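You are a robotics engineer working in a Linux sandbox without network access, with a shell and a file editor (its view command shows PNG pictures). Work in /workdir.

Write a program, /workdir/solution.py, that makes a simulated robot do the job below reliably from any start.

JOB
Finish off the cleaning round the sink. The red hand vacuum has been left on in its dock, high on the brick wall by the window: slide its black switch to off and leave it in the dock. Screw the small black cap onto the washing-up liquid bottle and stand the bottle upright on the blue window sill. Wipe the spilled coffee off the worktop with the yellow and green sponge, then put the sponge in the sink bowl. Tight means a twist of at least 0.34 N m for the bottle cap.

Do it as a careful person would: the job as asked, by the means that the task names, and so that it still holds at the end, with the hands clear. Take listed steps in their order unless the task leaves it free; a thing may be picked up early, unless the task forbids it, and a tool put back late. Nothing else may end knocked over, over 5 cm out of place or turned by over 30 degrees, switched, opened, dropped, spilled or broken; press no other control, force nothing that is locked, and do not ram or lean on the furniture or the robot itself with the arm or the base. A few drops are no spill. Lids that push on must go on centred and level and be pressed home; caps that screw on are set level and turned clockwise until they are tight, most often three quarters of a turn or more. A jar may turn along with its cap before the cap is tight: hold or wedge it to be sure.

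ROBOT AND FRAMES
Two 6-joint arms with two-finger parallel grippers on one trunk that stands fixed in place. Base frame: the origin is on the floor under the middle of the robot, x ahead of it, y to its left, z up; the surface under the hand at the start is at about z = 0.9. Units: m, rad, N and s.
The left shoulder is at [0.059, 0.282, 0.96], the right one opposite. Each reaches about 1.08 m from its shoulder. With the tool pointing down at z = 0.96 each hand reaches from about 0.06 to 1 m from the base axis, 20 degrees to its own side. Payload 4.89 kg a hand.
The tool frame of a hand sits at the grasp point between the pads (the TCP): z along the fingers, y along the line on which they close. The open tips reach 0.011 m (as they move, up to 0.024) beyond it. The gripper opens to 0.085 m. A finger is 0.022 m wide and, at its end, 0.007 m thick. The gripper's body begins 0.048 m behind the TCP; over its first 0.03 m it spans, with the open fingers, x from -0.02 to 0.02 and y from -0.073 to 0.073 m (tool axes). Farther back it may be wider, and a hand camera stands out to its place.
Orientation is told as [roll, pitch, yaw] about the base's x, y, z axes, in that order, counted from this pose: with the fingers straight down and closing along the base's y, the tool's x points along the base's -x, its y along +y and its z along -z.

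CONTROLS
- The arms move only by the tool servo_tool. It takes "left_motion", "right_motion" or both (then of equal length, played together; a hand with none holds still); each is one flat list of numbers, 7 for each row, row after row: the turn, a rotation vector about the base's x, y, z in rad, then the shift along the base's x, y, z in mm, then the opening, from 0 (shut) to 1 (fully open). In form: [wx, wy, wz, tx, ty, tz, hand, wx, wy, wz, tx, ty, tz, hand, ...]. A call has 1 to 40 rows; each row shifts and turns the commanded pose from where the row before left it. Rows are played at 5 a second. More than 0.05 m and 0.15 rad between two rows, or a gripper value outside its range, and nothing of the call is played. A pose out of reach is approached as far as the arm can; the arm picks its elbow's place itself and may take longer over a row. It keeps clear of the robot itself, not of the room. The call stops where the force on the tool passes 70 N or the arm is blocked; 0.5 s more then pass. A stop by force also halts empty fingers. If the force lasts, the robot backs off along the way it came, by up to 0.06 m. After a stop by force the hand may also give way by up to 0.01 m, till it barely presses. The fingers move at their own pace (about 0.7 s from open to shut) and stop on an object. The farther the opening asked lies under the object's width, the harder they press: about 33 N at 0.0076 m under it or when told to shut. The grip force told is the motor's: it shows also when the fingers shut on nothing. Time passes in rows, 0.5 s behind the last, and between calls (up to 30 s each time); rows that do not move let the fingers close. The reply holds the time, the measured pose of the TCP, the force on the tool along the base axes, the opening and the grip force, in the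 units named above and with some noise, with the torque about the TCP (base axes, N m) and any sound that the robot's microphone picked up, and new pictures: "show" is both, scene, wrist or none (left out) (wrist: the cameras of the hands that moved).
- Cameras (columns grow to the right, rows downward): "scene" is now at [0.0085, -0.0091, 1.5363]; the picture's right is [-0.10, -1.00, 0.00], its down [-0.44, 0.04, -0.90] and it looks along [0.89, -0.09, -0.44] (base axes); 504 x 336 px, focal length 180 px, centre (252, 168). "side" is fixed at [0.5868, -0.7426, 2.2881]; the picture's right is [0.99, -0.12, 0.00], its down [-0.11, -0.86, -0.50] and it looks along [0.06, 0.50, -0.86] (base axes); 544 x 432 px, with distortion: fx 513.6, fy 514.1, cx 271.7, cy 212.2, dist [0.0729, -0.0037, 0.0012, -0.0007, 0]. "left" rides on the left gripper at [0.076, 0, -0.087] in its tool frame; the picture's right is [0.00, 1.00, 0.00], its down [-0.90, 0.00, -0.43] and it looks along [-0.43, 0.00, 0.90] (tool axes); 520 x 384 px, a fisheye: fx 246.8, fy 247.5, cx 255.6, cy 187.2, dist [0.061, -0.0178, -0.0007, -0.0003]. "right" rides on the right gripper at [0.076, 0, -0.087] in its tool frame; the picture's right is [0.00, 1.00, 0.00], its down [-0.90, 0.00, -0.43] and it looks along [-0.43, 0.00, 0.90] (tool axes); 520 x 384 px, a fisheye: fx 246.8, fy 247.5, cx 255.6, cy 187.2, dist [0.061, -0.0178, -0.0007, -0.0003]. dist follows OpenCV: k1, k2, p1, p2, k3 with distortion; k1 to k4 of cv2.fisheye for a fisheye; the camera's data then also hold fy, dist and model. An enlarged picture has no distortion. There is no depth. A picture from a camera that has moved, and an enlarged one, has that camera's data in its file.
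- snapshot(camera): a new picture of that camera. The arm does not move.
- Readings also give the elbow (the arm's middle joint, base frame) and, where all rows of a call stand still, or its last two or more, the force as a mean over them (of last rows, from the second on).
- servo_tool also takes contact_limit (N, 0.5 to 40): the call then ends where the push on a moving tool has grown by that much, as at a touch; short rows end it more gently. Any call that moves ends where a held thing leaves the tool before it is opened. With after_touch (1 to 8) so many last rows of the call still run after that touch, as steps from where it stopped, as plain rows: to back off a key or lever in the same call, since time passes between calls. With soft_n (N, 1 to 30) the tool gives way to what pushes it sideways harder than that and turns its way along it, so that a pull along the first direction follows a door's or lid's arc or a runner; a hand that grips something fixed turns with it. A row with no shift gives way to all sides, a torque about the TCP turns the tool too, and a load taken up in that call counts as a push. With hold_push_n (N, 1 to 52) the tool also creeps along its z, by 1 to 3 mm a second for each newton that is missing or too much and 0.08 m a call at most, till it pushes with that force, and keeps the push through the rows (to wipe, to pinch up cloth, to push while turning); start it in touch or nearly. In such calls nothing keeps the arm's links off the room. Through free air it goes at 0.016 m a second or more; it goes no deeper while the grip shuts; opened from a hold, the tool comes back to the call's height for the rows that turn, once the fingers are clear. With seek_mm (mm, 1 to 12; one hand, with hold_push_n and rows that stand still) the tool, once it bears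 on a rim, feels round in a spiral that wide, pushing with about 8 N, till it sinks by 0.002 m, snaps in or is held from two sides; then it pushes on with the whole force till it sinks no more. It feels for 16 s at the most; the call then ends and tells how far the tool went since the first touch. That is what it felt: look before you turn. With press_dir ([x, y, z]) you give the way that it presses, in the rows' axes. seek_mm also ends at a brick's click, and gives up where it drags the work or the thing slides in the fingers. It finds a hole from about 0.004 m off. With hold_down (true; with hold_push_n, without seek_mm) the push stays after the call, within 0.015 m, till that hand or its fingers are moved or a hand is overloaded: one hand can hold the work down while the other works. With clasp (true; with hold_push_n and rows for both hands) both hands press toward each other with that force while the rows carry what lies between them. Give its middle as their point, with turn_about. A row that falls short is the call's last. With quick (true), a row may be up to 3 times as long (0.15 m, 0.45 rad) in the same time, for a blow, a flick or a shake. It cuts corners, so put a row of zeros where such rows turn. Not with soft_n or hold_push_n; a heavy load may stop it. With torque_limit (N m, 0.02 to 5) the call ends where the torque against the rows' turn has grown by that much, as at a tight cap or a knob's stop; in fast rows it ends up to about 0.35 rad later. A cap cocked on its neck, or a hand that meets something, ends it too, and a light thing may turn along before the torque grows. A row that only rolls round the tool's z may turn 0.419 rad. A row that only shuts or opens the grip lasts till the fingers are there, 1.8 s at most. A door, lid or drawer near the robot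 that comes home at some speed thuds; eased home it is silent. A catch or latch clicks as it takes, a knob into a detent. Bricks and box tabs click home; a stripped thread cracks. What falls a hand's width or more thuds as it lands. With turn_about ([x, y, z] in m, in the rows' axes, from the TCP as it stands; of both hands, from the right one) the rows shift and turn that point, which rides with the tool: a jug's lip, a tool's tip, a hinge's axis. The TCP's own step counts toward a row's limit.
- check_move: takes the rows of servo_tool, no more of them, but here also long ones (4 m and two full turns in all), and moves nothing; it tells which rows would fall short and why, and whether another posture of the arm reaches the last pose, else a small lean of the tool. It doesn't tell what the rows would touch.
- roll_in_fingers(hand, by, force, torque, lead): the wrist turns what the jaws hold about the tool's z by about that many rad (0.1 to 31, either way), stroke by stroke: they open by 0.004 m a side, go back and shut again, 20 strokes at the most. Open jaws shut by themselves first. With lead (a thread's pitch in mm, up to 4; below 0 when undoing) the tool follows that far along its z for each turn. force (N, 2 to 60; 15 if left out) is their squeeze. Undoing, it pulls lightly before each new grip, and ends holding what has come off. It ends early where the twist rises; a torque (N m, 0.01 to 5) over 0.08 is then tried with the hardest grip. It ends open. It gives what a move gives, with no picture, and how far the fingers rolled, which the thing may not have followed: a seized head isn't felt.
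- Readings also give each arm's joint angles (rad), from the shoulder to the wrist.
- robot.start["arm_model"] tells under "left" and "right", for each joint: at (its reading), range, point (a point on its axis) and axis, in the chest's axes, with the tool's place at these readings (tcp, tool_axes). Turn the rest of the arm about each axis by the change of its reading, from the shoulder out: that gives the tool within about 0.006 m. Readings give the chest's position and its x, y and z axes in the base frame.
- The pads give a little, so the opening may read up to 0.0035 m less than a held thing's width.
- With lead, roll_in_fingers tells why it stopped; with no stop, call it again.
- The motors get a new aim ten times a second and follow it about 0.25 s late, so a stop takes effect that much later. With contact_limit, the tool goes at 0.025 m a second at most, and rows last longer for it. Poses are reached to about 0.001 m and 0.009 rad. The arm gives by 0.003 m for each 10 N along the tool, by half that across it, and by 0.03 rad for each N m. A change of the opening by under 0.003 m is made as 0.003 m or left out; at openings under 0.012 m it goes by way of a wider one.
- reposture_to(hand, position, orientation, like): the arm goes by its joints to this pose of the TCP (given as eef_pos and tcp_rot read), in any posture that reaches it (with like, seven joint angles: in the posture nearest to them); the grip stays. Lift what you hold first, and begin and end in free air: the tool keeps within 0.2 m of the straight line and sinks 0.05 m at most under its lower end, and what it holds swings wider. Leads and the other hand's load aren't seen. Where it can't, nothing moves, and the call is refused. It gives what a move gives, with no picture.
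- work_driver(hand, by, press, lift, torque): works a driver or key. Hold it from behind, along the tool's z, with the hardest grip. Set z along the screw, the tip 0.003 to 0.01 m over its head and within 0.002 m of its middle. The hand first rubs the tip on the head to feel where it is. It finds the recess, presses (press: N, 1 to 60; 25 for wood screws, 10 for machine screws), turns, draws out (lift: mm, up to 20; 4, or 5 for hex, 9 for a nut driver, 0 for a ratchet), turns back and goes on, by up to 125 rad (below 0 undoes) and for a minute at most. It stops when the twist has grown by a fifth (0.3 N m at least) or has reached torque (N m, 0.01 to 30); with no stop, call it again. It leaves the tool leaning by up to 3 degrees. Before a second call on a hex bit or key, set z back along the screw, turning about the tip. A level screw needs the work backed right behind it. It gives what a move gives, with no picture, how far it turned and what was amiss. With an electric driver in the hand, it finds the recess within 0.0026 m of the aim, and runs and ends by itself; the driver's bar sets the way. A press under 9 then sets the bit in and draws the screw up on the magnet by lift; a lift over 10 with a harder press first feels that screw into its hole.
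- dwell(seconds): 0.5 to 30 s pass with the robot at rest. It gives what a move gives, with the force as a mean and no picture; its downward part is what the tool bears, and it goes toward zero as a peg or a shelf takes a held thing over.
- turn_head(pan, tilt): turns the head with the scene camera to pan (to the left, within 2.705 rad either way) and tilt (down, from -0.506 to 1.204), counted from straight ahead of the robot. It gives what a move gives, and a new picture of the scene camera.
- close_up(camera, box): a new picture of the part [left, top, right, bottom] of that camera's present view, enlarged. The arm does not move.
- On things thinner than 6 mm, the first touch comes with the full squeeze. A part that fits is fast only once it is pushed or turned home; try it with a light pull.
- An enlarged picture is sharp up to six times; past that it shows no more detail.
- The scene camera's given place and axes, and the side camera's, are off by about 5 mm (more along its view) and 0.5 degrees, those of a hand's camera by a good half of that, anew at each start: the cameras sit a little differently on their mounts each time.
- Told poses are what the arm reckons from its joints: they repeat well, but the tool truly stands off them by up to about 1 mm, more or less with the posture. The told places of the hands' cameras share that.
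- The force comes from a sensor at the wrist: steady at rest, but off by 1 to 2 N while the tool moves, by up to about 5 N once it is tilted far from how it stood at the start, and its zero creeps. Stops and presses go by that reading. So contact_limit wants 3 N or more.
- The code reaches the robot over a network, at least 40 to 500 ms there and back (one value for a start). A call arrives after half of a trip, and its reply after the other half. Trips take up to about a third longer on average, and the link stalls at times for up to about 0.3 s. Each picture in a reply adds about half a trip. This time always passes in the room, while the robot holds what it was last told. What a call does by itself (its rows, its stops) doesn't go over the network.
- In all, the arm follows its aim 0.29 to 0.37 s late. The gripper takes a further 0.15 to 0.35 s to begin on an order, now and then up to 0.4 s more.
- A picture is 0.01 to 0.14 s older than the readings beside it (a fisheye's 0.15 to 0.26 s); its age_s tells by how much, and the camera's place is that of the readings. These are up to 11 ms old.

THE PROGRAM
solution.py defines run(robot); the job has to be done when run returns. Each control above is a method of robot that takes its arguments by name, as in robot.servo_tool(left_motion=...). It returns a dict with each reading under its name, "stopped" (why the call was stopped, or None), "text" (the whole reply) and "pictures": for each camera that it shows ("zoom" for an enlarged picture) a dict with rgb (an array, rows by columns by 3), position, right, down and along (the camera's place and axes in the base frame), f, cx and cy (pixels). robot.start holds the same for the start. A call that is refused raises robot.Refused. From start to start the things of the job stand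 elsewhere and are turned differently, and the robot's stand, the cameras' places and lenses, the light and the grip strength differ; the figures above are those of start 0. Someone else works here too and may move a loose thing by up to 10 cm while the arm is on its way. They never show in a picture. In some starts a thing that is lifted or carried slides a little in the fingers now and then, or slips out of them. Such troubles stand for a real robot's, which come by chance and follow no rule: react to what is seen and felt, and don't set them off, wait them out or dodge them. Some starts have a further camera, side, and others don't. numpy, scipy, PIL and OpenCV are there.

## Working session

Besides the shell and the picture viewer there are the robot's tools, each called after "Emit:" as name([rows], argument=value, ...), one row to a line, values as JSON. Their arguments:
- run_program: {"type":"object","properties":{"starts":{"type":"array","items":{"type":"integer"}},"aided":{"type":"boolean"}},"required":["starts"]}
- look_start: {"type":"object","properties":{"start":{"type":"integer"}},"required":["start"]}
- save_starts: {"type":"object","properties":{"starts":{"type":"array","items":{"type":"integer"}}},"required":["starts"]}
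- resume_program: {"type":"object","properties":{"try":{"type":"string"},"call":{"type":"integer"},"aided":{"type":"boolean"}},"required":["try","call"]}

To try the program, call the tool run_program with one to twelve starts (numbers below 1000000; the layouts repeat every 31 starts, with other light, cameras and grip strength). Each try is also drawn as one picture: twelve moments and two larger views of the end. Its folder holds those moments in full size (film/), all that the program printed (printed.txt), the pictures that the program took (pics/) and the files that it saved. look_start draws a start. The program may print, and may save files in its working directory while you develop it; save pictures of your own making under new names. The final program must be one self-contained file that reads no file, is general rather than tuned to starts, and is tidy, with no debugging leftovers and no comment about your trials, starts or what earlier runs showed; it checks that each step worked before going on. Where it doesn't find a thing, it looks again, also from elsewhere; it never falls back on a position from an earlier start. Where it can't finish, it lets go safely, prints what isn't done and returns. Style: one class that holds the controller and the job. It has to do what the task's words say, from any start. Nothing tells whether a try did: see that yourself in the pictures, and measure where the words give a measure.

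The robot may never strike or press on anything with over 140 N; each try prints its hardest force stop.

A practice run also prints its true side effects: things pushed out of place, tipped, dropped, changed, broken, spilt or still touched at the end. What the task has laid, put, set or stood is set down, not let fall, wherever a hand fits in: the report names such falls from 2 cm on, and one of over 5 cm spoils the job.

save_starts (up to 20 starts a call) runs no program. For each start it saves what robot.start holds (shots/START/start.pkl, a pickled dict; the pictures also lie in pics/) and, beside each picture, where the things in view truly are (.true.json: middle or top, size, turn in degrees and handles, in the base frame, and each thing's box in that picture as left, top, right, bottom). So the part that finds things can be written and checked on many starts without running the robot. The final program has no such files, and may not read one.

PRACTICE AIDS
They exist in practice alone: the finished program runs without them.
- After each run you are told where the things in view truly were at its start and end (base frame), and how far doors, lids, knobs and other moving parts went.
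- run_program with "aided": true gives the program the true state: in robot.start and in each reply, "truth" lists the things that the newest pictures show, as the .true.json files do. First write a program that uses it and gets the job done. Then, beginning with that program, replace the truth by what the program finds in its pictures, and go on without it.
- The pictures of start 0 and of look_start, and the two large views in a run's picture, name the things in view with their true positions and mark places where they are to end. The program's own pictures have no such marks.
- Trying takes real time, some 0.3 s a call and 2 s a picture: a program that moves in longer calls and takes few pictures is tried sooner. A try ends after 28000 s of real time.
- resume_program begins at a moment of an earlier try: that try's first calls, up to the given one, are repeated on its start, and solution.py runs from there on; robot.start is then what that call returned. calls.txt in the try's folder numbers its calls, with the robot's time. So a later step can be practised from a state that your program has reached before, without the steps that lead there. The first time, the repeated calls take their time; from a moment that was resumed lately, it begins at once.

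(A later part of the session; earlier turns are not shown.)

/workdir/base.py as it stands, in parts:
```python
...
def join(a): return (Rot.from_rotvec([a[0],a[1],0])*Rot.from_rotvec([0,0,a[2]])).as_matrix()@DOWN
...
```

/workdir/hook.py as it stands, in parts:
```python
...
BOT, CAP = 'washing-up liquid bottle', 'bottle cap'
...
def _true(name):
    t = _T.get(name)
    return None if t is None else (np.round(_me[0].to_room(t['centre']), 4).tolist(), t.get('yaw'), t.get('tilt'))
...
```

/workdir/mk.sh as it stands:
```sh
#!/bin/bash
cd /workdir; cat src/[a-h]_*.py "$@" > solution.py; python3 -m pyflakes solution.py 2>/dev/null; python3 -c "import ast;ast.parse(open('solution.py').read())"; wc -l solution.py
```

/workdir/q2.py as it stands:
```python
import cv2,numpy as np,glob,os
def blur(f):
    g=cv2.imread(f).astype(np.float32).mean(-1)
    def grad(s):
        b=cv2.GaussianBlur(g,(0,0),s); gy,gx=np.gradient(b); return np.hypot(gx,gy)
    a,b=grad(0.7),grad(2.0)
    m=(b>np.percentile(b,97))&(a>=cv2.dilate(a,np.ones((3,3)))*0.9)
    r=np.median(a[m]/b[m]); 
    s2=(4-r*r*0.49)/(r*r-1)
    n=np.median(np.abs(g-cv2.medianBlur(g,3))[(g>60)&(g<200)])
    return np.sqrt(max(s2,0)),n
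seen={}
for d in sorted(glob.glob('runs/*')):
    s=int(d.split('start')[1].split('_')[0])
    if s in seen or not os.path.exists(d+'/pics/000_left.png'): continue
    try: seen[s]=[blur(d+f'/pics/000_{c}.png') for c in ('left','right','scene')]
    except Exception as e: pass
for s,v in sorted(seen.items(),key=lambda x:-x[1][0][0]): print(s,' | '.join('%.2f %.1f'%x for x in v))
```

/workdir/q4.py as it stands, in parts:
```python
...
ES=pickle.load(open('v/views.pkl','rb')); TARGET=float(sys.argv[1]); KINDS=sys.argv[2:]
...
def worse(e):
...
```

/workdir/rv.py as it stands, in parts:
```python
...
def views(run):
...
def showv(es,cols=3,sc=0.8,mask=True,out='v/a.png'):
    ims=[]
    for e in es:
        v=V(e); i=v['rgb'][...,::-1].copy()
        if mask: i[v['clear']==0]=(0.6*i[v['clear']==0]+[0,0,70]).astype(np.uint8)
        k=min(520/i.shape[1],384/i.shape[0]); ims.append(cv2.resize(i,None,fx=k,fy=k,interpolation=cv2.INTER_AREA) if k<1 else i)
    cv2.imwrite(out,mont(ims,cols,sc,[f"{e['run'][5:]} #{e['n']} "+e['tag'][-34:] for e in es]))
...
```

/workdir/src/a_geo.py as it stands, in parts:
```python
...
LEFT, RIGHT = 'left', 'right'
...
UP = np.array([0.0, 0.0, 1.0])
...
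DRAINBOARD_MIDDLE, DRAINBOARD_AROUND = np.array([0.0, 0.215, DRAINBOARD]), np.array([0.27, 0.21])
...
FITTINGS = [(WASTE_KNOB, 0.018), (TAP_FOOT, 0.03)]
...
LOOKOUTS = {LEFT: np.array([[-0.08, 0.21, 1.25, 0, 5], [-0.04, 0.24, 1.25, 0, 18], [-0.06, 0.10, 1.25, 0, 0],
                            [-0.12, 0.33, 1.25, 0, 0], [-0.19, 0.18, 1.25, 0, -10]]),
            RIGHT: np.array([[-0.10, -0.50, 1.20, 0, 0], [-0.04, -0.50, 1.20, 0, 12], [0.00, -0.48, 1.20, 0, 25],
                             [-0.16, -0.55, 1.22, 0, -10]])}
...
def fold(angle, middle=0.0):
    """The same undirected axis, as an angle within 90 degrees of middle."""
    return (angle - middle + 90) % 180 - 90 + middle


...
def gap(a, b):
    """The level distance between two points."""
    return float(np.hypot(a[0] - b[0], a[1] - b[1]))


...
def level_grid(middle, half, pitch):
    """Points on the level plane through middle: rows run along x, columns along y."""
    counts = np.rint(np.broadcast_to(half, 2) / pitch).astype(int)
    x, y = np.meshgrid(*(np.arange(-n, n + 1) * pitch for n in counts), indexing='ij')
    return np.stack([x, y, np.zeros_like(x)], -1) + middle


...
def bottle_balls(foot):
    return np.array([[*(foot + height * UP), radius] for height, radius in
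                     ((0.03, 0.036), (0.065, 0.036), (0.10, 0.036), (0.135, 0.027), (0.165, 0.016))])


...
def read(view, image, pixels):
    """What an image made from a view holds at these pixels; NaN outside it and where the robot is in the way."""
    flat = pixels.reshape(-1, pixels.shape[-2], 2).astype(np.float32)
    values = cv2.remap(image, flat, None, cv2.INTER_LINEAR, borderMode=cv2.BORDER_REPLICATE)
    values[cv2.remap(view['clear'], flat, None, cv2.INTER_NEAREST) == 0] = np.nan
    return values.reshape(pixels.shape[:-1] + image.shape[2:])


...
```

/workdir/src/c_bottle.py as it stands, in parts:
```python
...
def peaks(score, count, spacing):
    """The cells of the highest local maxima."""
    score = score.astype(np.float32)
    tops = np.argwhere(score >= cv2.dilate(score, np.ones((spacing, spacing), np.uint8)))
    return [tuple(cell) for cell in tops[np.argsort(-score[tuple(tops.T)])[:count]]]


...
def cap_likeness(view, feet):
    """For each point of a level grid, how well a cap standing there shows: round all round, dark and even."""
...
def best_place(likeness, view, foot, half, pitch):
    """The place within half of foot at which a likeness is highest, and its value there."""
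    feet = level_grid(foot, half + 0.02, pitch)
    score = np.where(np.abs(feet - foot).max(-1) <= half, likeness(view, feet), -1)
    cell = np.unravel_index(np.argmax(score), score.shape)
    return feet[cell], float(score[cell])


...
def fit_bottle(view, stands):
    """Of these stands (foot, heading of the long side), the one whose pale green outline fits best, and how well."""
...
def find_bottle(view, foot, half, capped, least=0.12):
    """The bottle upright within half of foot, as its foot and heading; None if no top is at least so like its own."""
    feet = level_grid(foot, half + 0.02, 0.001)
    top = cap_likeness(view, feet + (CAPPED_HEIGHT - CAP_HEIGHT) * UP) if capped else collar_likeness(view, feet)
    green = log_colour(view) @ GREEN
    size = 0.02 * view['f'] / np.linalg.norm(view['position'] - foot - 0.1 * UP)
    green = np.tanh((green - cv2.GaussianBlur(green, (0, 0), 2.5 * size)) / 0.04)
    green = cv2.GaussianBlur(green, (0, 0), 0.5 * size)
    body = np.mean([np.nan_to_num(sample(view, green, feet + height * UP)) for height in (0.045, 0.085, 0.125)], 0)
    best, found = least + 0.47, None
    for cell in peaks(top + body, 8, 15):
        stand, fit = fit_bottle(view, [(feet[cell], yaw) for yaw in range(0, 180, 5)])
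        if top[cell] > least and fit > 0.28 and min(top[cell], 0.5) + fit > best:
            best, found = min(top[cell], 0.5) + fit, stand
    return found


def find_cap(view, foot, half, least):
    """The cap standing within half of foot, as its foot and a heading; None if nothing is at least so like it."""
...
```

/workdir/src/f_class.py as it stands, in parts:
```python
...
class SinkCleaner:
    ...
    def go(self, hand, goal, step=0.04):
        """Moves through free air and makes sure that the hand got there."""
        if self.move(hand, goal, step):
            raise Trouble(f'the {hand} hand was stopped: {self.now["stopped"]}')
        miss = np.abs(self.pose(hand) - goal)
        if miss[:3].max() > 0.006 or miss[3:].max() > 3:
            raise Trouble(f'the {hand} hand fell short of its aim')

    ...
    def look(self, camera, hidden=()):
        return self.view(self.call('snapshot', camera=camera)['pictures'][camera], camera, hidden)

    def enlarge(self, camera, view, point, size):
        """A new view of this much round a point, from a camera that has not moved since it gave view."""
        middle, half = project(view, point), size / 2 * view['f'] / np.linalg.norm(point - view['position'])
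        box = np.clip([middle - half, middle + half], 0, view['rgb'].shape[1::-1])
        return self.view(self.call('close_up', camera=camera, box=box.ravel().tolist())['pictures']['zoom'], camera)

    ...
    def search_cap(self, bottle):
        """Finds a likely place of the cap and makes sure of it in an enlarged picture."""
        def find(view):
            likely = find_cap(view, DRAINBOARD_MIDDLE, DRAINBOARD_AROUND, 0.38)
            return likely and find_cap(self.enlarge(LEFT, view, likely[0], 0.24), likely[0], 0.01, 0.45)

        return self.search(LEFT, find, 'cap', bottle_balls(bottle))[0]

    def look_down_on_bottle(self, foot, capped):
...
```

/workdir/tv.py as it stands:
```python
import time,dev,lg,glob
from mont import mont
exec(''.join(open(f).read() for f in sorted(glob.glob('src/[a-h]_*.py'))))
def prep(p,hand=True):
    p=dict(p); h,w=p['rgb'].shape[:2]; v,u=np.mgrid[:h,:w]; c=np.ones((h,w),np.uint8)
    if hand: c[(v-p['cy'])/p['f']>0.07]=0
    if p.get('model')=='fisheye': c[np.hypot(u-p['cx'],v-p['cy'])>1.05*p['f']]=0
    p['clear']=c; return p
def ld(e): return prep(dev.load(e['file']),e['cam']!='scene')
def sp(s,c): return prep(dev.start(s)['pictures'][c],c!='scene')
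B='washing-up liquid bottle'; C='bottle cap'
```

Emit:
run_program(starts=[18303,27,125,19319,2047,133,126,11191], aided=true)

```text
start 18303: the program ran to its end; ended at 21 s after 19 calls; force stops 0; side effects: sponge was laid on the spill, not wiped over it; picture: runs/029_start18303/film.png
truly, at the start (base frame, m): vacuum switch middle [0.809, -0.442, 1.683], slid to 0.009 (shut 0.0, open 0.009); washing-up liquid bottle middle [0.735, 0.172, 0.985], turned 58.0 degrees; window sill top [0.974, 0.05, 0.93], turned -90.0 degrees; sponge middle [0.719, -0.403, 0.916]; sink bowl top [0.631, -0.121, 0.74], turned -90.0 degrees; bottle cap middle [0.53, 0.34, 0.907], turned -90.0 degrees; roll of freezer bags middle [0.743, 0.553, 1.255], turned -90.0 degrees; tap spout middle [0.762, 0.033, 1.148], turned to 0.0 degrees (shut -15.0, open 95.0); waste knob middle [0.468, 0.079, 0.908], turned to -0.0 degrees (shut 0.0, open 70.0); roll of bin bags middle [0.743, 0.602, 1.257], turned -90.0 degrees; ice cube bag box middle [0.742, 0.602, 1.295], turned 0.0 degrees; washing soda box middle [0.685, 0.684, 1.298], turned -90.0 degrees; tap lever middle [0.784, -0.007, 1.012], turned to 0.0 degrees (shut 0.0, open 30.0); soap pump middle [0.896, 0.496, 1.134], slid to -0.0 (shut 0.0, open 0.013)
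truly, at the end (base frame, m): vacuum switch middle [0.809, -0.442, 1.683], slid to 0.009 (shut 0.0, open 0.009); washing-up liquid bottle middle [0.735, 0.172, 0.985], turned 58.0 degrees; window sill top [0.974, 0.05, 0.93], turned -90.0 degrees; sponge middle [0.719, -0.403, 0.916]; sink bowl top [0.631, -0.121, 0.74], turned -90.0 degrees; roll of sandwich bags middle [0.718, 0.518, 1.242], turned -90.0 degrees; roll of freezer bags middle [0.743, 0.553, 1.255], turned -90.0 degrees; roll of bin bags middle [0.743, 0.602, 1.257], turned -90.0 degrees; ice cube bag box middle [0.742, 0.602, 1.295], turned 0.0 degrees; bottle cap middle [0.53, 0.34, 0.907], turned -90.0 degrees; washing soda box middle [0.685, 0.684, 1.298], turned -90.0 degrees; tap spout middle [0.762, 0.033, 1.148], turned to 0.0 degrees (shut -15.0, open 95.0); soap pump middle [0.896, 0.496, 1.134], slid to -0.0 (shut 0.0, open 0.013); right stop valve middle [0.845, 0.584, 1.064], turned to 360.0 degrees (shut 0.0, open 360.0); tap lever middle [0.784, -0.007, 1.012], turned to 0.0 degrees (shut 0.0, open 30.0)
truly, parts that move: vacuum switch slides from 0 (shut) to 9 (open) mm: 9 at the start, 9 to 9 on the way, 9 at the end; tap spout turns from -15 (shut) to 95 (open) degrees: 0 at the start, 0 to 0 on the way, 0 at the end; waste knob turns from 0 (shut) to 70 (open) degrees: -0 at the start, -0 to -0 on the way, -0 at the end; tap lever turns from 0 (shut) to 30 (open) degrees: 0 at the start, 0 to 0 on the way, 0 at the end; soap pump slides from 0 (shut) to 13 (open) mm: -0 at the start, -0 to -0 on the way, -0 at the end; tap temperature collar turns from -30 (shut) to 45 (open) degrees: -0 at the start, -0 to -0 on the way, -0 at the end; right stop valve turns from 0 (shut) to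 360 (open) degrees: 360 at the start, 360 to 360 on the way, 360 at the end
b5>6/0.35/0.43/-8 c4/0.44>0.35 | b6>6/0.44/0.56/-3 c4/0.58>0.40 | b5>4/0.45/0.65/2 c1/0.54>0.26 | b- c6/0.67>0.55
#19 t=18 END

start 27: the program ran to its end; ended at 15 s after 19 calls; force stops 0; side effects: sponge was laid on the spill, not wiped over it; picture: runs/029_start27/film.png
truly, at the start (base frame, m): vacuum switch middle [0.809, -0.442, 1.683], slid to 0.009 (shut 0.0, open 0.009); washing-up liquid bottle middle [0.716, 0.178, 0.985], turned 120.0 degrees; window sill top [0.974, 0.05, 0.93], turned -90.0 degrees; sponge middle [0.731, -0.423, 0.916]; sink bowl top [0.631, -0.121, 0.74], turned -90.0 degrees; bottle cap middle [0.53, 0.34, 0.907], turned -90.0 degrees; roll of freezer bags middle [0.743, 0.553, 1.255], turned -90.0 degrees; tap spout middle [0.762, 0.033, 1.148], turned to 0.0 degrees (shut -15.0, open 95.0); waste knob middle [0.468, 0.079, 0.908], turned to -0.0 degrees (shut 0.0, open 70.0); roll of bin bags middle [0.743, 0.602, 1.257], turned -90.0 degrees; ice cube bag box middle [0.742, 0.602, 1.295], turned 0.0 degrees; washing soda box middle [0.685, 0.684, 1.298], turned -90.0 degrees; tap lever middle [0.784, -0.007, 1.012], turned to 0.0 degrees (shut 0.0, open 30.0); soap pump middle [0.896, 0.496, 1.134], slid to -0.0 (shut 0.0, open 0.013)
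truly, at the end (base frame, m): vacuum switch middle [0.809, -0.442, 1.683], slid to 0.009 (shut 0.0, open 0.009); washing-up liquid bottle middle [0.716, 0.178, 0.985], turned 120.0 degrees; window sill top [0.974, 0.05, 0.93], turned -90.0 degrees; sponge middle [0.731, -0.423, 0.916]; sink bowl top [0.631, -0.121, 0.74], turned -90.0 degrees; roll of sandwich bags middle [0.718, 0.518, 1.242], turned -90.0 degrees; roll of freezer bags middle [0.743, 0.553, 1.255], turned -90.0 degrees; roll of bin bags middle [0.743, 0.602, 1.257], turned -90.0 degrees; ice cube bag box middle [0.742, 0.602, 1.295], turned 0.0 degrees; bottle cap middle [0.53, 0.34, 0.907], turned -90.0 degrees; washing soda box middle [0.685, 0.684, 1.298], turned -90.0 degrees; pack of sponge cloths middle [0.747, 0.611, 1.483], turned -90.0 degrees; tap spout middle [0.762, 0.033, 1.148], turned to 0.0 degrees (shut -15.0, open 95.0); soap pump middle [0.896, 0.496, 1.134], slid to -0.0 (shut 0.0, open 0.013); paper packet of breadcrumbs middle [0.725, 0.651, 1.521], turned -88.0 degrees; right stop valve middle [0.845, 0.584, 1.064], turned to 360.0 degrees (shut 0.0, open 360.0)
truly, parts that move: vacuum switch slides from 0 (shut) to 9 (open) mm: 9 at the start, 9 to 9 on the way, 9 at the end; tap spout turns from -15 (shut) to 95 (open) degrees: 0 at the start, 0 to 0 on the way, 0 at the end; waste knob turns from 0 (shut) to 70 (open) degrees: -0 at the start, -0 to -0 on the way, -0 at the end; tap lever turns from 0 (shut) to 30 (open) degrees: 0 at the start, 0 to 0 on the way, 0 at the end; soap pump slides from 0 (shut) to 13 (open) mm: -0 at the start, -0 to -0 on the way, -0 at the end; tap temperature collar turns from -30 (shut) to 45 (open) degrees: -0 at the start, -0 to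 -0 on the way, -0 at the end; right stop valve turns from 0 (shut) to 360 (open) degrees: 360 at the start, 360 to 360 on the way, 360 at the end
b5>4/0.63/0.52/0 c5/0.60>0.32 | b4>4/0.63/0.53/-5 c6/0.57>0.39 | b6>3/0.56/0.61/0 c437/0.47>0.30 | b- c6/0.70>0.54
#19 t=14 END

start 125: the program ran to its end; ended at 16 s after 20 calls; force stops 0; side effects: sponge was laid on the spill, not wiped over it; picture: runs/029_start125/film.png
truly, at the start (base frame, m): vacuum switch middle [0.809, -0.442, 1.683], slid to 0.009 (shut 0.0, open 0.009); washing-up liquid bottle middle [0.692, 0.383, 0.985], turned 104.0 degrees; window sill top [0.974, 0.05, 0.93], turned -90.0 degrees; sponge middle [0.666, -0.391, 0.917]; sink bowl top [0.631, -0.121, 0.74], turned -90.0 degrees; roll of sandwich bags middle [0.718, 0.518, 1.242], turned -90.0 degrees; bottle cap middle [0.53, 0.34, 0.907], turned -90.0 degrees; roll of freezer bags middle [0.743, 0.553, 1.255], turned -90.0 degrees; tap spout middle [0.762, 0.033, 1.148], turned to 0.0 degrees (shut -15.0, open 95.0); waste knob middle [0.468, 0.079, 0.908], turned to -0.0 degrees (shut 0.0, open 70.0); roll of bin bags middle [0.743, 0.602, 1.257], turned -90.0 degrees; ice cube bag box middle [0.742, 0.602, 1.295], turned 0.0 degrees; washing soda box middle [0.685, 0.684, 1.298], turned -90.0 degrees; tap lever middle [0.784, -0.007, 1.012], turned to 0.0 degrees (shut 0.0, open 30.0); soap pump middle [0.896, 0.496, 1.134], slid to -0.0 (shut 0.0, open 0.013)
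truly, at the end (base frame, m): vacuum switch middle [0.809, -0.442, 1.683], slid to 0.009 (shut 0.0, open 0.009); washing-up liquid bottle middle [0.692, 0.383, 0.985], turned 104.0 degrees; window sill top [0.974, 0.05, 0.93], turned -90.0 degrees; sponge middle [0.666, -0.391, 0.917]; sink bowl top [0.631, -0.121, 0.74], turned -90.0 degrees; roll of sandwich bags middle [0.718, 0.518, 1.242], turned -90.0 degrees; roll of freezer bags middle [0.743, 0.553, 1.255], turned -90.0 degrees; roll of bin bags middle [0.743, 0.602, 1.257], turned -90.0 degrees; ice cube bag box middle [0.742, 0.602, 1.295], turned 0.0 degrees; bottle cap middle [0.53, 0.34, 0.907], turned -90.0 degrees; washing soda box middle [0.685, 0.684, 1.298], turned -90.0 degrees; tap spout middle [0.762, 0.033, 1.148], turned to 0.0 degrees (shut -15.0, open 95.0); soap pump middle [0.896, 0.496, 1.134], slid to -0.0 (shut 0.0, open 0.013); paper packet of breadcrumbs middle [0.725, 0.651, 1.521], turned -88.0 degrees; right stop valve middle [0.845, 0.584, 1.064], turned to 360.0 degrees (shut 0.0, open 360.0); tap lever middle [0.784, -0.007, 1.012], turned to 0.0 degrees (shut 0.0, open 30.0)
truly, parts that move: vacuum switch slides from 0 (shut) to 9 (open) mm: 9 at the start, 9 to 9 on the way, 9 at the end; tap spout turns from -15 (shut) to 95 (open) degrees: 0 at the start, 0 to 0 on the way, 0 at the end; waste knob turns from 0 (shut) to 70 (open) degrees: -0 at the start, -0 to -0 on the way, -0 at the end; tap lever turns from 0 (shut) to 30 (open) degrees: 0 at the start, 0 to 0 on the way, 0 at the end; soap pump slides from 0 (shut) to 13 (open) mm: -0 at the start, -0 to -0 on the way, -0 at the end; tap temperature collar turns from -30 (shut) to 45 (open) degrees: -0 at the start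, -0 to -0 on the way, -0 at the end; right stop valve turns from 0 (shut) to 360 (open) degrees: 360 at the start, 360 to 360 on the way, 360 at the end
b5>4/0.20/0.68/6 c4/0.60>0.35 | b6>4/0.63/0.70/1 c3/0.55>0.38 | b4>None/0.02 c6/0.61>0.33 | b4>4/0.41/0.50/1 c1/0.68>0.56
#20 t=14 END

start 19319: the program ran to its end; ended at 19 s after 19 calls; force stops 0; side effects: sponge was laid on the spill, not wiped over it; picture: runs/029_start19319/film.png
truly, at the start (base frame, m): vacuum switch middle [0.809, -0.492, 1.683], slid to 0.009 (shut 0.0, open 0.009); washing-up liquid bottle middle [0.698, 0.232, 0.985], turned 46.0 degrees; window sill top [0.974, 0.0, 0.93], turned -90.0 degrees; sponge middle [0.713, -0.439, 0.917]; sink bowl top [0.631, -0.171, 0.74], turned -90.0 degrees; bottle cap middle [0.53, 0.29, 0.907], turned -90.0 degrees; roll of freezer bags middle [0.743, 0.503, 1.255], turned -90.0 degrees; roll of bin bags middle [0.743, 0.552, 1.257], turned -90.0 degrees; ice cube bag box middle [0.742, 0.552, 1.295], turned 0.0 degrees; tap spout middle [0.762, -0.017, 1.148], turned to 0.0 degrees (shut -15.0, open 95.0); washing soda box middle [0.685, 0.634, 1.298], turned -90.0 degrees; waste knob middle [0.468, 0.029, 0.908], turned to -0.0 degrees (shut 0.0, open 70.0); tap lever middle [0.784, -0.057, 1.012], turned to 0.0 degrees (shut 0.0, open 30.0); soap pump middle [0.896, 0.446, 1.134], slid to -0.0 (shut 0.0, open 0.013); pack of sponge cloths middle [0.747, 0.561, 1.483], turned -90.0 degrees; right stop valve middle [0.845, 0.534, 1.064], turned to 360.0 degrees (shut 0.0, open 360.0)
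truly, at the end (base frame, m): vacuum switch middle [0.809, -0.492, 1.683], slid to 0.009 (shut 0.0, open 0.009); washing-up liquid bottle middle [0.698, 0.232, 0.985], turned 46.0 degrees; window sill top [0.974, 0.0, 0.93], turned -90.0 degrees; sponge middle [0.713, -0.439, 0.917]; sink bowl top [0.631, -0.171, 0.74], turned -90.0 degrees; roll of sandwich bags middle [0.718, 0.468, 1.242], turned -90.0 degrees; roll of freezer bags middle [0.743, 0.503, 1.255], turned -90.0 degrees; roll of bin bags middle [0.743, 0.552, 1.257], turned -90.0 degrees; ice cube bag box middle [0.742, 0.552, 1.295], turned 0.0 degrees; bottle cap middle [0.53, 0.29, 0.907], turned -90.0 degrees; washing soda box middle [0.685, 0.634, 1.298], turned -90.0 degrees; tap spout middle [0.762, -0.017, 1.148], turned to 0.0 degrees (shut -15.0, open 95.0); pack of sponge cloths middle [0.747, 0.561, 1.483], turned -90.0 degrees; tap lever middle [0.784, -0.057, 1.012], turned to 0.0 degrees (shut 0.0, open 30.0); soap pump middle [0.896, 0.446, 1.134], slid to -0.0 (shut 0.0, open 0.013); paper packet of breadcrumbs middle [0.725, 0.601, 1.521], turned -88.0 degrees
truly, parts that move: vacuum switch slides from 0 (shut) to 9 (open) mm: 9 at the start, 9 to 9 on the way, 9 at the end; tap spout turns from -15 (shut) to 95 (open) degrees: 0 at the start, 0 to 0 on the way, 0 at the end; waste knob turns from 0 (shut) to 70 (open) degrees: -0 at the start, -0 to -0 on the way, -0 at the end; tap lever turns from 0 (shut) to 30 (open) degrees: 0 at the start, 0 to 0 on the way, 0 at the end; soap pump slides from 0 (shut) to 13 (open) mm: -0 at the start, -0 to -0 on the way, -0 at the end; right stop valve turns from 0 (shut) to 360 (open) degrees: 360 at the start, 360 to 360 on the way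, 360 at the end; tap temperature collar turns from -30 (shut) to 45 (open) degrees: -0 at the start, -0 to -0 on the way, -0 at the end
b7>5/0.65/0.50/4 c9/0.55>0.35 | b6>5/0.70/0.60/4 c9/0.53>0.39 | b- c8/0.53>0.27 | b6>5/0.41/0.34/19 c8/0.70>0.54
#19 t=16 END

start 2047: the program ran to its end; ended at 23 s after 18 calls; force stops 0; side effects: sponge was laid on the spill, not wiped over it; picture: runs/029_start2047/film.png
truly, at the start (base frame, m): vacuum switch middle [0.809, -0.442, 1.683], slid to 0.009 (shut 0.0, open 0.009); washing-up liquid bottle middle [0.692, 0.383, 0.985], turned 104.0 degrees; window sill top [0.974, 0.05, 0.93], turned -90.0 degrees; sponge middle [0.666, -0.391, 0.917]; sink bowl top [0.631, -0.121, 0.74], turned -90.0 degrees; roll of sandwich bags middle [0.718, 0.518, 1.242], turned -90.0 degrees; bottle cap middle [0.53, 0.34, 0.907], turned -90.0 degrees; roll of freezer bags middle [0.743, 0.553, 1.255], turned -90.0 degrees; tap spout middle [0.762, 0.033, 1.148], turned to 0.0 degrees (shut -15.0, open 95.0); waste knob middle [0.468, 0.079, 0.908], turned to -0.0 degrees (shut 0.0, open 70.0); roll of bin bags middle [0.743, 0.602, 1.257], turned -90.0 degrees; ice cube bag box middle [0.742, 0.602, 1.295], turned 0.0 degrees; washing soda box middle [0.685, 0.684, 1.298], turned -90.0 degrees; tap lever middle [0.784, -0.007, 1.012], turned to 0.0 degrees (shut 0.0, open 30.0); soap pump middle [0.896, 0.496, 1.134], slid to -0.0 (shut 0.0, open 0.013)
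truly, at the end (base frame, m): vacuum switch middle [0.809, -0.442, 1.683], slid to 0.009 (shut 0.0, open 0.009); washing-up liquid bottle middle [0.692, 0.383, 0.985], turned 104.0 degrees; window sill top [0.974, 0.05, 0.93], turned -90.0 degrees; sponge middle [0.666, -0.391, 0.917]; sink bowl top [0.631, -0.121, 0.74], turned -90.0 degrees; roll of sandwich bags middle [0.718, 0.518, 1.242], turned -90.0 degrees; roll of freezer bags middle [0.743, 0.553, 1.255], turned -90.0 degrees; roll of bin bags middle [0.743, 0.602, 1.257], turned -90.0 degrees; ice cube bag box middle [0.742, 0.602, 1.295], turned 0.0 degrees; bottle cap middle [0.53, 0.34, 0.907], turned -90.0 degrees; washing soda box middle [0.685, 0.684, 1.298], turned -90.0 degrees; pack of sponge cloths middle [0.747, 0.611, 1.483], turned -90.0 degrees; tap spout middle [0.762, 0.033, 1.148], turned to 0.0 degrees (shut -15.0, open 95.0); soap pump middle [0.896, 0.496, 1.134], slid to -0.0 (shut 0.0, open 0.013); paper packet of breadcrumbs middle [0.725, 0.651, 1.521], turned -88.0 degrees; right stop valve middle [0.845, 0.584, 1.064], turned to 360.0 degrees (shut 0.0, open 360.0)
truly, parts that move: vacuum switch slides from 0 (shut) to 9 (open) mm: 9 at the start, 9 to 9 on the way, 9 at the end; tap spout turns from -15 (shut) to 95 (open) degrees: 0 at the start, 0 to 0 on the way, 0 at the end; waste knob turns from 0 (shut) to 70 (open) degrees: -0 at the start, -0 to -0 on the way, -0 at the end; tap lever turns from 0 (shut) to 30 (open) degrees: 0 at the start, 0 to 0 on the way, 0 at the end; soap pump slides from 0 (shut) to 13 (open) mm: -0 at the start, -0 to -0 on the way, -0 at the end; tap temperature collar turns from -30 (shut) to 45 (open) degrees: -0 at the start, -0 to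 -0 on the way, -0 at the end; right stop valve turns from 0 (shut) to 360 (open) degrees: 360 at the start, 360 to 360 on the way, 360 at the end
b- c3/0.42>0.34 | b4>4/0.64/0.68/6 c3/0.55>0.38 | b- c2/0.49>0.28 | b4>4/0.43/0.46/-9 c3/0.72>0.55
#18 t=19 END

start 133: the program ran to its end; ended at 18 s after 18 calls; force stops 0; side effects: sponge was laid on the spill, not wiped over it; picture: runs/029_start133/film.png
truly, at the start (base frame, m): vacuum switch middle [0.809, -0.442, 1.683], slid to 0.009 (shut 0.0, open 0.009); washing-up liquid bottle middle [0.502, 0.283, 0.985], turned 18.0 degrees; window sill top [0.974, 0.05, 0.93], turned -90.0 degrees; sponge middle [0.634, -0.499, 0.916]; sink bowl top [0.631, -0.121, 0.74], turned -90.0 degrees; roll of sandwich bags middle [0.718, 0.518, 1.242], turned -90.0 degrees; bottle cap middle [0.53, 0.34, 0.907], turned -90.0 degrees; roll of freezer bags middle [0.743, 0.553, 1.255], turned -90.0 degrees; tap spout middle [0.762, 0.033, 1.148], turned to 0.0 degrees (shut -15.0, open 95.0); waste knob middle [0.468, 0.079, 0.908], turned to -0.0 degrees (shut 0.0, open 70.0); roll of bin bags middle [0.743, 0.602, 1.257], turned -90.0 degrees; ice cube bag box middle [0.742, 0.602, 1.295], turned 0.0 degrees; washing soda box middle [0.685, 0.684, 1.298], turned -90.0 degrees; tap lever middle [0.784, -0.007, 1.012], turned to 0.0 degrees (shut 0.0, open 30.0); soap pump middle [0.896, 0.496, 1.134], slid to -0.0 (shut 0.0, open 0.013)
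truly, at the end (base frame, m): vacuum switch middle [0.809, -0.442, 1.683], slid to 0.009 (shut 0.0, open 0.009); washing-up liquid bottle middle [0.502, 0.283, 0.985], turned 18.0 degrees; window sill top [0.974, 0.05, 0.93], turned -90.0 degrees; sponge middle [0.634, -0.499, 0.916]; sink bowl top [0.631, -0.121, 0.74], turned -90.0 degrees; roll of sandwich bags middle [0.718, 0.518, 1.242], turned -90.0 degrees; roll of freezer bags middle [0.743, 0.553, 1.255], turned -90.0 degrees; roll of bin bags middle [0.743, 0.602, 1.257], turned -90.0 degrees; ice cube bag box middle [0.742, 0.602, 1.295], turned 0.0 degrees; bottle cap middle [0.53, 0.34, 0.907], turned -90.0 degrees; washing soda box middle [0.685, 0.684, 1.298], turned -90.0 degrees; pack of sponge cloths middle [0.747, 0.611, 1.483], turned -90.0 degrees; tap spout middle [0.762, 0.033, 1.148], turned to 0.0 degrees (shut -15.0, open 95.0); soap pump middle [0.896, 0.496, 1.134], slid to -0.0 (shut 0.0, open 0.013); paper packet of breadcrumbs middle [0.725, 0.651, 1.521], turned -88.0 degrees; right stop valve middle [0.845, 0.584, 1.064], turned to 360.0 degrees (shut 0.0, open 360.0)
truly, parts that move: vacuum switch slides from 0 (shut) to 9 (open) mm: 9 at the start, 9 to 9 on the way, 9 at the end; tap spout turns from -15 (shut) to 95 (open) degrees: 0 at the start, 0 to 0 on the way, 0 at the end; waste knob turns from 0 (shut) to 70 (open) degrees: -0 at the start, -0 to -0 on the way, -0 at the end; tap lever turns from 0 (shut) to 30 (open) degrees: 0 at the start, 0 to 0 on the way, 0 at the end; soap pump slides from 0 (shut) to 13 (open) mm: -0 at the start, -0 to -0 on the way, -0 at the end; tap temperature collar turns from -30 (shut) to 45 (open) degrees: -0 at the start, -0 to -0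 on the way, -0 at the end; right stop valve turns from 0 (shut) to 360 (open) degrees: 360 at the start, 360 to 360 on the way, 360 at the end
b2>3/0.87/0.75/-3 c- | b2>3/0.93/0.69/2 c3/0.50>0.37 | b3>3/0.66/0.57/-3 c- | b3>2/0.69/0.51/2 c5/0.71>0.54
#18 t=15 END

start 126: the program ran to its end; ended at 16 s after 20 calls; force stops 0; side effects: sponge was laid on the spill, not wiped over it; picture: runs/029_start126/film.png
truly, at the start (base frame, m): vacuum switch middle [0.809, -0.492, 1.683], slid to 0.009 (shut 0.0, open 0.009); washing-up liquid bottle middle [0.598, 0.063, 0.986], turned 36.0 degrees; window sill top [0.974, 0.0, 0.93], turned -90.0 degrees; sponge middle [0.657, -0.446, 0.916]; sink bowl top [0.631, -0.171, 0.74], turned -90.0 degrees; bottle cap middle [0.53, 0.29, 0.907], turned -90.0 degrees; roll of freezer bags middle [0.743, 0.503, 1.255], turned -90.0 degrees; roll of bin bags middle [0.743, 0.552, 1.257], turned -90.0 degrees; ice cube bag box middle [0.742, 0.552, 1.295], turned 0.0 degrees; tap spout middle [0.762, -0.017, 1.148], turned to 0.0 degrees (shut -15.0, open 95.0); washing soda box middle [0.685, 0.634, 1.298], turned -90.0 degrees; waste knob middle [0.468, 0.029, 0.908], turned to -0.0 degrees (shut 0.0, open 70.0); tap lever middle [0.784, -0.057, 1.012], turned to 0.0 degrees (shut 0.0, open 30.0); soap pump middle [0.896, 0.446, 1.134], slid to -0.0 (shut 0.0, open 0.013); right stop valve middle [0.845, 0.534, 1.064], turned to 360.0 degrees (shut 0.0, open 360.0)
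truly, at the end (base frame, m): vacuum switch middle [0.809, -0.492, 1.683], slid to 0.009 (shut 0.0, open 0.009); washing-up liquid bottle middle [0.598, 0.063, 0.986], turned 36.0 degrees; window sill top [0.974, 0.0, 0.93], turned -90.0 degrees; sponge middle [0.657, -0.446, 0.916]; sink bowl top [0.631, -0.171, 0.74], turned -90.0 degrees; roll of sandwich bags middle [0.718, 0.468, 1.242], turned -90.0 degrees; roll of freezer bags middle [0.743, 0.503, 1.255], turned -90.0 degrees; roll of bin bags middle [0.743, 0.552, 1.257], turned -90.0 degrees; ice cube bag box middle [0.742, 0.552, 1.295], turned 0.0 degrees; bottle cap middle [0.53, 0.29, 0.907], turned -90.0 degrees; washing soda box middle [0.685, 0.634, 1.298], turned -90.0 degrees; tap spout middle [0.762, -0.017, 1.148], turned to 0.0 degrees (shut -15.0, open 95.0); tap lever middle [0.784, -0.057, 1.012], turned to 0.0 degrees (shut 0.0, open 30.0); soap pump middle [0.896, 0.446, 1.134], slid to -0.0 (shut 0.0, open 0.013); right stop valve middle [0.845, 0.534, 1.064], turned to 360.0 degrees (shut 0.0, open 360.0); waste knob middle [0.468, 0.029, 0.908], turned to -0.0 degrees (shut 0.0, open 70.0)
truly, parts that move: vacuum switch slides from 0 (shut) to 9 (open) mm: 9 at the start, 9 to 9 on the way, 9 at the end; tap spout turns from -15 (shut) to 95 (open) degrees: 0 at the start, 0 to 0 on the way, 0 at the end; waste knob turns from 0 (shut) to 70 (open) degrees: -0 at the start, -0 to -0 on the way, -0 at the end; tap lever turns from 0 (shut) to 30 (open) degrees: 0 at the start, 0 to 0 on the way, 0 at the end; soap pump slides from 0 (shut) to 13 (open) mm: -0 at the start, -0 to -0 on the way, -0 at the end; right stop valve turns from 0 (shut) to 360 (open) degrees: 360 at the start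, 360 to 360 on the way, 360 at the end; tap temperature collar turns from -30 (shut) to 45 (open) degrees: -0 at the start, -0 to -0 on the way, -0 at the end
b0>1/0.45/0.63/-1 c3/0.56>0.31 | b1>1/0.44/0.68/-6 c1/0.56>0.38 | b1>1/0.78/0.46/9 c1/0.43>0.26 | b1>1/0.45/0.64/-6 c2/0.69>0.51
#20 t=14 END

start 11191: the program ran to its end; ended at 17 s after 20 calls; force stops 0; side effects: sponge was laid on the spill, not wiped over it; picture: runs/029_start11191/film.png
truly, at the start (base frame, m): vacuum switch middle [0.809, -0.442, 1.683], slid to 0.009 (shut 0.0, open 0.009); washing-up liquid bottle middle [0.631, 0.336, 0.985], turned 134.0 degrees; window sill top [0.974, 0.05, 0.93], turned -90.0 degrees; sponge middle [0.678, -0.433, 0.916]; sink bowl top [0.631, -0.121, 0.74], turned -90.0 degrees; bottle cap middle [0.53, 0.34, 0.907], turned -90.0 degrees; roll of freezer bags middle [0.743, 0.553, 1.255], turned -90.0 degrees; tap spout middle [0.762, 0.033, 1.148], turned to 0.0 degrees (shut -15.0, open 95.0); waste knob middle [0.468, 0.079, 0.908], turned to -0.0 degrees (shut 0.0, open 70.0); roll of bin bags middle [0.743, 0.602, 1.257], turned -90.0 degrees; ice cube bag box middle [0.742, 0.602, 1.295], turned 0.0 degrees; washing soda box middle [0.685, 0.684, 1.298], turned -90.0 degrees; soap pump middle [0.896, 0.496, 1.134], slid to -0.0 (shut 0.0, open 0.013)
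truly, at the end (base frame, m): vacuum switch middle [0.809, -0.442, 1.683], slid to 0.009 (shut 0.0, open 0.009); washing-up liquid bottle middle [0.631, 0.336, 0.985], turned 134.0 degrees; window sill top [0.974, 0.05, 0.93], turned -90.0 degrees; sponge middle [0.678, -0.433, 0.916]; sink bowl top [0.631, -0.121, 0.74], turned -90.0 degrees; roll of sandwich bags middle [0.718, 0.518, 1.242], turned -90.0 degrees; roll of freezer bags middle [0.743, 0.553, 1.255], turned -90.0 degrees; roll of bin bags middle [0.743, 0.602, 1.257], turned -90.0 degrees; ice cube bag box middle [0.742, 0.602, 1.295], turned 0.0 degrees; bottle cap middle [0.53, 0.34, 0.907], turned -90.0 degrees; washing soda box middle [0.685, 0.684, 1.298], turned -90.0 degrees; pack of sponge cloths middle [0.747, 0.611, 1.483], turned -90.0 degrees; tap spout middle [0.762, 0.033, 1.148], turned to 0.0 degrees (shut -15.0, open 95.0); soap pump middle [0.896, 0.496, 1.134], slid to -0.0 (shut 0.0, open 0.013); paper packet of breadcrumbs middle [0.725, 0.651, 1.521], turned -88.0 degrees; right stop valve middle [0.845, 0.584, 1.064], turned to 360.0 degrees (shut 0.0, open 360.0)
truly, parts that move: vacuum switch slides from 0 (shut) to 9 (open) mm: 9 at the start, 9 to 9 on the way, 9 at the end; tap spout turns from -15 (shut) to 95 (open) degrees: 0 at the start, 0 to 0 on the way, 0 at the end; waste knob turns from 0 (shut) to 70 (open) degrees: -0 at the start, -0 to -0 on the way, -0 at the end; soap pump slides from 0 (shut) to 13 (open) mm: -0 at the start, -0 to -0 on the way, -0 at the end; tap temperature collar turns from -30 (shut) to 45 (open) degrees: -0 at the start, -0 to -0 on the way, -0 at the end; tap lever turns from 0 (shut) to 30 (open) degrees: 0 at the start, 0 to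 0 on the way, 0 at the end; right stop valve turns from 0 (shut) to 360 (open) degrees: 360 at the start, 360 to 360 on the way, 360 at the end
b1>2/0.41/0.64/1 c4/0.45>0.33 | b2>2/0.48/0.60/-9 c4/0.52>0.35 | b3>3/0.73/0.77/6 c3/0.55>0.25 | b2>1/0.81/0.44/-4 c5/0.68>0.54
#20 t=15 END
```

```bash
cd /workdir && cat > q6.py <<'E'
from rv import *
Z=[]
for r in sorted(glob.glob('runs/029_*')):
    E=views(r)
    for a,b in zip(E,E[1:]):
        if 'enlarge' in b['tag'] and len(a['hidden'])>len(b['hidden']): Z.append((a,b))
if __name__=='__main__':
    print(len(Z)); showv([b for a,b in Z[:8]],4,0.85,mask=True)
E
python3 q6.py
```

```text
30
```

View /workdir/v/a.png

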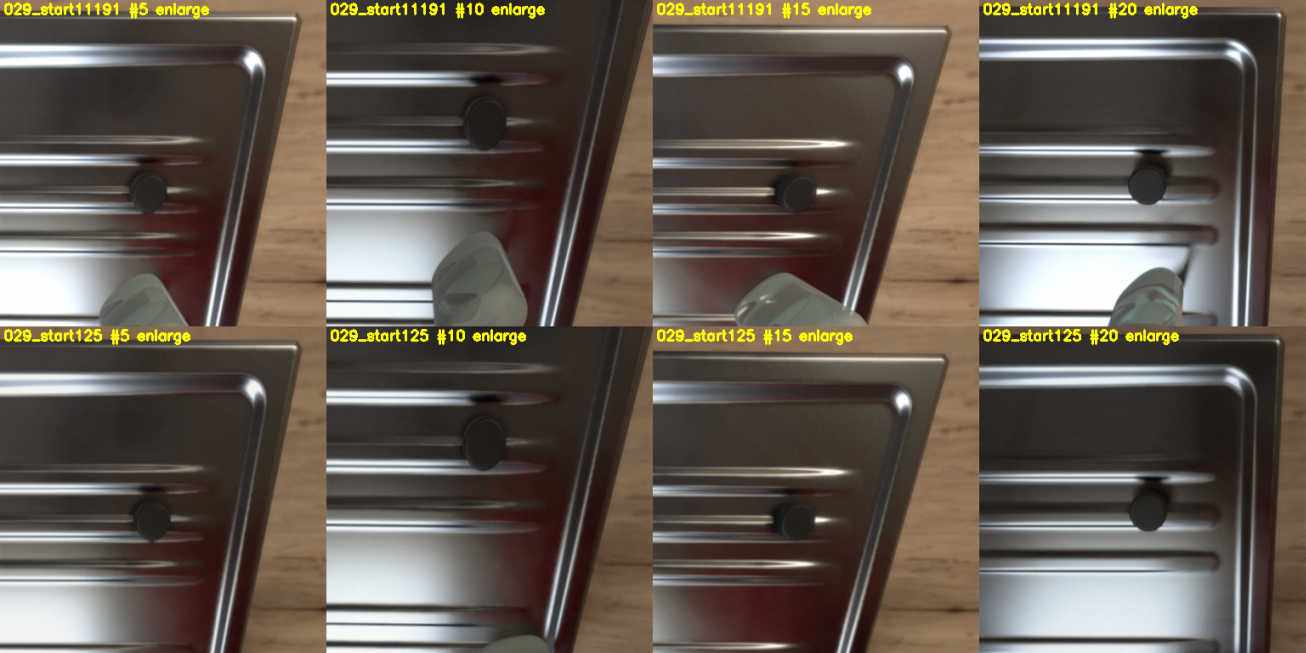

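```bash
cd /workdir && cat > q7.py <<'E'
import sys; sys.argv=[sys.argv[0],sys.argv[1]]
from q4 import *
es=[e for e in ES if e['res'][0][0]=='find_cap' and 'search' in e['tag']]
for r in sorted(glob.glob('runs/029_*')):
    E=[e for e in views(r) if e['n'] and 'enlarge' not in e['tag']]
    es+=E[1::2]
def cands(e):
    view=worse(e); feet = level_grid(DRAINBOARD_MIDDLE, DRAINBOARD_AROUND + 0.02, 0.001); score=cap_likeness(view,feet)
    t=0; f=(0,None)
    for c in peaks(score,8,41):
        if not all(gap(feet[c], place) > radius + 0.015 for place, radius in FITTINGS): continue
        if gap(feet[c],[-0.102,0.289])<0.02: t=max(t,float(score[c]))
        elif score[c]>f[0]: f=(float(score[c]),feet[c][:2].round(3).tolist())
    return int(np.argmin([gap(l,view['position']+[0.076,0,0]) for l in LOOKOUTS[LEFT]])),t,f,e['run'][5:]
with mp.Pool(2) as p: R=p.map(cands,es,4)
for k in range(5):
    r=[x for x in R if x[0]==k]
    if r: print(k,len(r),'true',np.percentile([x[1] for x in r],[0,10,50,90]).round(2),'false',np.percentile([x[2][0] for x in r],[50,90,100]).round(2),[(round(x[2][0],2),x[2][1]) for x in sorted(r,key=lambda x:-x[2][0])[:3]])
E
python3 q7.py 0; python3 q7.py 1.5; python3 q4.py 1.5 find_bottle
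```

```text
0 62 true [0.   0.47 0.55 0.61] false [0.33 0.38 0.42] [(0.42, [-0.069, 0.332]), (0.42, [-0.13, -0.015]), (0.4, [-0.13, 0.026])]
1 11 true [0.47 0.5  0.55 0.57] false [0.37 0.42 0.43] [(0.43, [0.198, 0.37]), (0.42, [0.191, 0.374]), (0.41, [0.191, 0.375])]
2 9 true [0.   0.   0.49 0.56] false [0.34 0.37 0.47] [(0.47, [0.235, 0.017]), (0.35, [0.24, 0.016]), (0.34, [0.093, 0.336])]
3 9 true [0.67 0.68 0.7  0.72] false [0.35 0.38 0.4 ] [(0.4, [0.19, 0.38]), (0.38, [0.19, 0.379]), (0.38, [0.192, 0.375])]
0 62 true [0.   0.44 0.5  0.6 ] false [0.34 0.38 0.43] [(0.43, [-0.125, -0.015]), (0.42, [-0.124, -0.011]), (0.42, [-0.127, -0.015])]
1 11 true [0.46 0.48 0.5  0.56] false [0.31 0.39 0.4 ] [(0.4, [0.198, 0.364]), (0.39, [0.188, 0.37]), (0.37, [0.191, 0.374])]
2 9 true [0.   0.   0.48 0.56] false [0.33 0.37 0.45] [(0.45, [0.22, 0.02]), (0.35, [0.055, 0.273]), (0.34, [0.091, 0.285])]
3 9 true [0.62 0.64 0.65 0.67] false [0.34 0.35 0.36] [(0.36, [-0.171, 0.341]), (0.35, [-0.078, -0.015]), (0.35, [-0.077, -0.009])]
find_bottle approach                               n 108 missed 0 err mm med 0.0 max 2.2 extra [ 0.  0.  0.  5. 10.] []
find_bottle capped look_down_on_bottle             n 50 missed 0 err mm med 0.0 max 1.4 extra [0. 0. 0. 5. 5.] []
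find_bottle capped search                          n 44 missed 0 err mm med 0.0 max 1.4 extra [ 0.  0.  0.  0. 10.] []
find_bottle capped search none [('018_start5095', 107, '(array([-0.01 ,  0.128,  0.897]), 30)'), ('020_start128', 110, '(array([-0.013,  0.127,  0.897]), 20)')]
find_bottle look_down_on_bottle                    n 102 missed 0 err mm med 0.0 max 1.0 extra [ 0.  0.  0. 10. 15.] []
find_bottle search                                 n 54 missed 12 err mm med 0.0 max 1.4 extra [ 0.  0.  0.  5. 10.] [('016_16', 54), ('016_17', 35), ('016_20', 34), ('017_23', 34), ('017_24', 29), ('018_6111', 32), ('020_124', 29), ('020_128', 33)]
find_bottle search none []
```

```bash
cd /workdir && python3 - <<'E'
import glob
def rep(a,b):
    f=[f for f in glob.glob('src/*.py') if a in open(f).read()][0]; s=open(f).read(); assert s.count(a)==1; open(f,'w').write(s.replace(a,b))
rep('''        """Finds a likely place of the cap and makes sure of it in an enlarged picture."""
        def find(view):
            likely = find_cap(view, DRAINBOARD_MIDDLE, DRAINBOARD_AROUND, 0.38)
            return likely and find_cap(self.enlarge(LEFT, view, likely[0], 0.24), likely[0], 0.01, 0.45)

        return self.search(LEFT, find, 'cap', bottle_balls(bottle))[0]
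''','''        """Finds the cap's foot; a faint likeness will do only if no lookout shows a clear one."""
        def search(least):
            return self.search(LEFT, lambda view: find_cap(view, DRAINBOARD_MIDDLE, DRAINBOARD_AROUND, least), 'cap',
                               bottle_balls(bottle))[0]

        try:
            return search(0.52)
        except Trouble:
            return search(0.44)
''')
rep('''    """The bottle upright within half of foot, as its foot and heading; None if no top is at least so like its own."""
''','''    """The upright bottle within half of foot, as its foot and heading; None unless its top shows at least so well."""
''')
E
cat > dv.py <<'E'
def DEV(me):
    me.origin, me.turn = np.array([0.631, 0.05, 0.0]), np.eye(3)
    out = []
    for lookout in LOOKOUTS[LEFT]:
        me.go(LEFT, lookout)
        view = me.look(LEFT)
        BT = np.array(_true(BOT)[0])
        likely = find_bottle(view, DRAINBOARD_MIDDLE, DRAINBOARD_AROUND, True, 0.0)
        s = 'b-'
        if likely:
            z = me.enlarge(LEFT, view, likely[0] + 0.1 * UP, 0.24)
            f = find_bottle(z, likely[0], 0.04, True)
            s = 'b%.0f>%s/%.2f' % (gap(likely[0], BT) * 1000, f and round(gap(f[0], BT) * 1000), best_place(cap_likeness, z, likely[0] + 0.16 * UP, 0.01, 0.001)[1])
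            if f: s += '/%.2f/%d' % (fit_bottle(z, [f])[1], fold(f[1] - _true(BOT)[1]))
        out.append(s)
    print(' | '.join(out))
E
./mk.sh hook.py dv.py; grep -n "OK cap_bottle" -A14 runs/027_start22/log.txt | cut -c1-140; sed -n 100,115p runs/027_start22/calls.txt
```

```text
1239 solution.py
103:#99 t=182 OK cap_bottle
104-#100 t=184 withdraw/grip l [-0.0115, 0.1407, 1.0848] [-120.0, 0.0] F [0.3, 0.1, 0.2] T [-0.02, 0.04, -0.01] w 0.0593 g 0.0
105-#101 t=186 withdraw l [-0.0117, 0.1408, 1.1329] [-121.0, 0.0] F [0.5, 0.3, 0.1] T [-0.06, 0.07, -0.02] w 0.0597 g 0.0
106-#102 t=192 withdraw l [-0.0792, 0.2097, 1.2503] [0.0, 5.0] F [0.5, -0.4, 0.3] T [0.05, 0.05, 0.01] w 0.085 g 0.1
107-#103 t=194 withdraw/grip r [-0.0216, 0.1353, 0.9831] [27.0, 65.0] F [-2.2, -5.3, 0.3] T [0.19, -0.02, 0.46] w 0.0846 g 0.0
108-#104 t=196 withdraw r [-0.1024, 0.0954, 0.9825] [27.0, 65.0] F [-1.3, -4.7, 0.4] T [0.16, 0.07, 0.45] w 0.0846 g 0.0
109-#105 t=197 withdraw r [-0.1282, 0.0812, 1.1033] [27.0, 65.0] F [-1.6, -5.1, -0.1] T [0.2, -0.03, 0.46] w 0.0846 g 0.0
110-#106 t=202 withdraw r [-0.1299, -0.36, 1.2298] [-0.0, 0.0] F [0.2, 0.0, 0.0] T [0.01, 0.02, 0.0] w 0.0846 g 0.0
111-#107 t=204 stand_bottle_on_sill/free_spot_on_sill l [-0.001, 0.22, 1.2298] [0.0, 30.0] F [-0.2, -0.1, 0.7] T [0.01, 0.0, 0.01] w 0.085 g
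112-#108 t=204     blue_share 1.0 true None 0.0s
113-#109 t=206 stand_bottle_on_sill/take_capped_bottle/look_down_on_bottle l [-0.013, 0.1399, 1.1577] [-0.0, 0.0] F [0.4, 0.0, 0.8] T [0.02,
114-#110 t=206     find_bottle [[-0.0171, 0.1389, 0.897], 30] true None 0.2s
115-#111 t=211 stand_bottle_on_sill/take_capped_bottle l [-0.1358, 0.0956, 1.124] [20.0, 60.0] F [-0.7, -0.2, -0.2] T [0.04, -0.06, 0.01] w 
116-#112 t=213 stand_bottle_on_sill/take_capped_bottle l [-0.0977, 0.1098, 0.9821] [20.0, 60.0] F [-1.1, -0.3, 0.1] T [0.03, -0.08, -0.01] w
117-#113 t=213     bottle_stands_at True true None 0.0s
100 179.4 s servo_tool
101 180.8 s servo_tool
102 181.8 s servo_tool
103 183.9 s servo_tool
104 185.5 s servo_tool
105 191.9 s servo_tool
106 193.6 s servo_tool
107 195.6 s servo_tool
108 197.4 s servo_tool
109 201.9 s servo_tool
110 203.9 s servo_tool
111 204.1 s snapshot
112 206.4 s servo_tool
113 206.6 s snapshot
114 210.7 s servo_tool
115 212.7 s servo_tool
```

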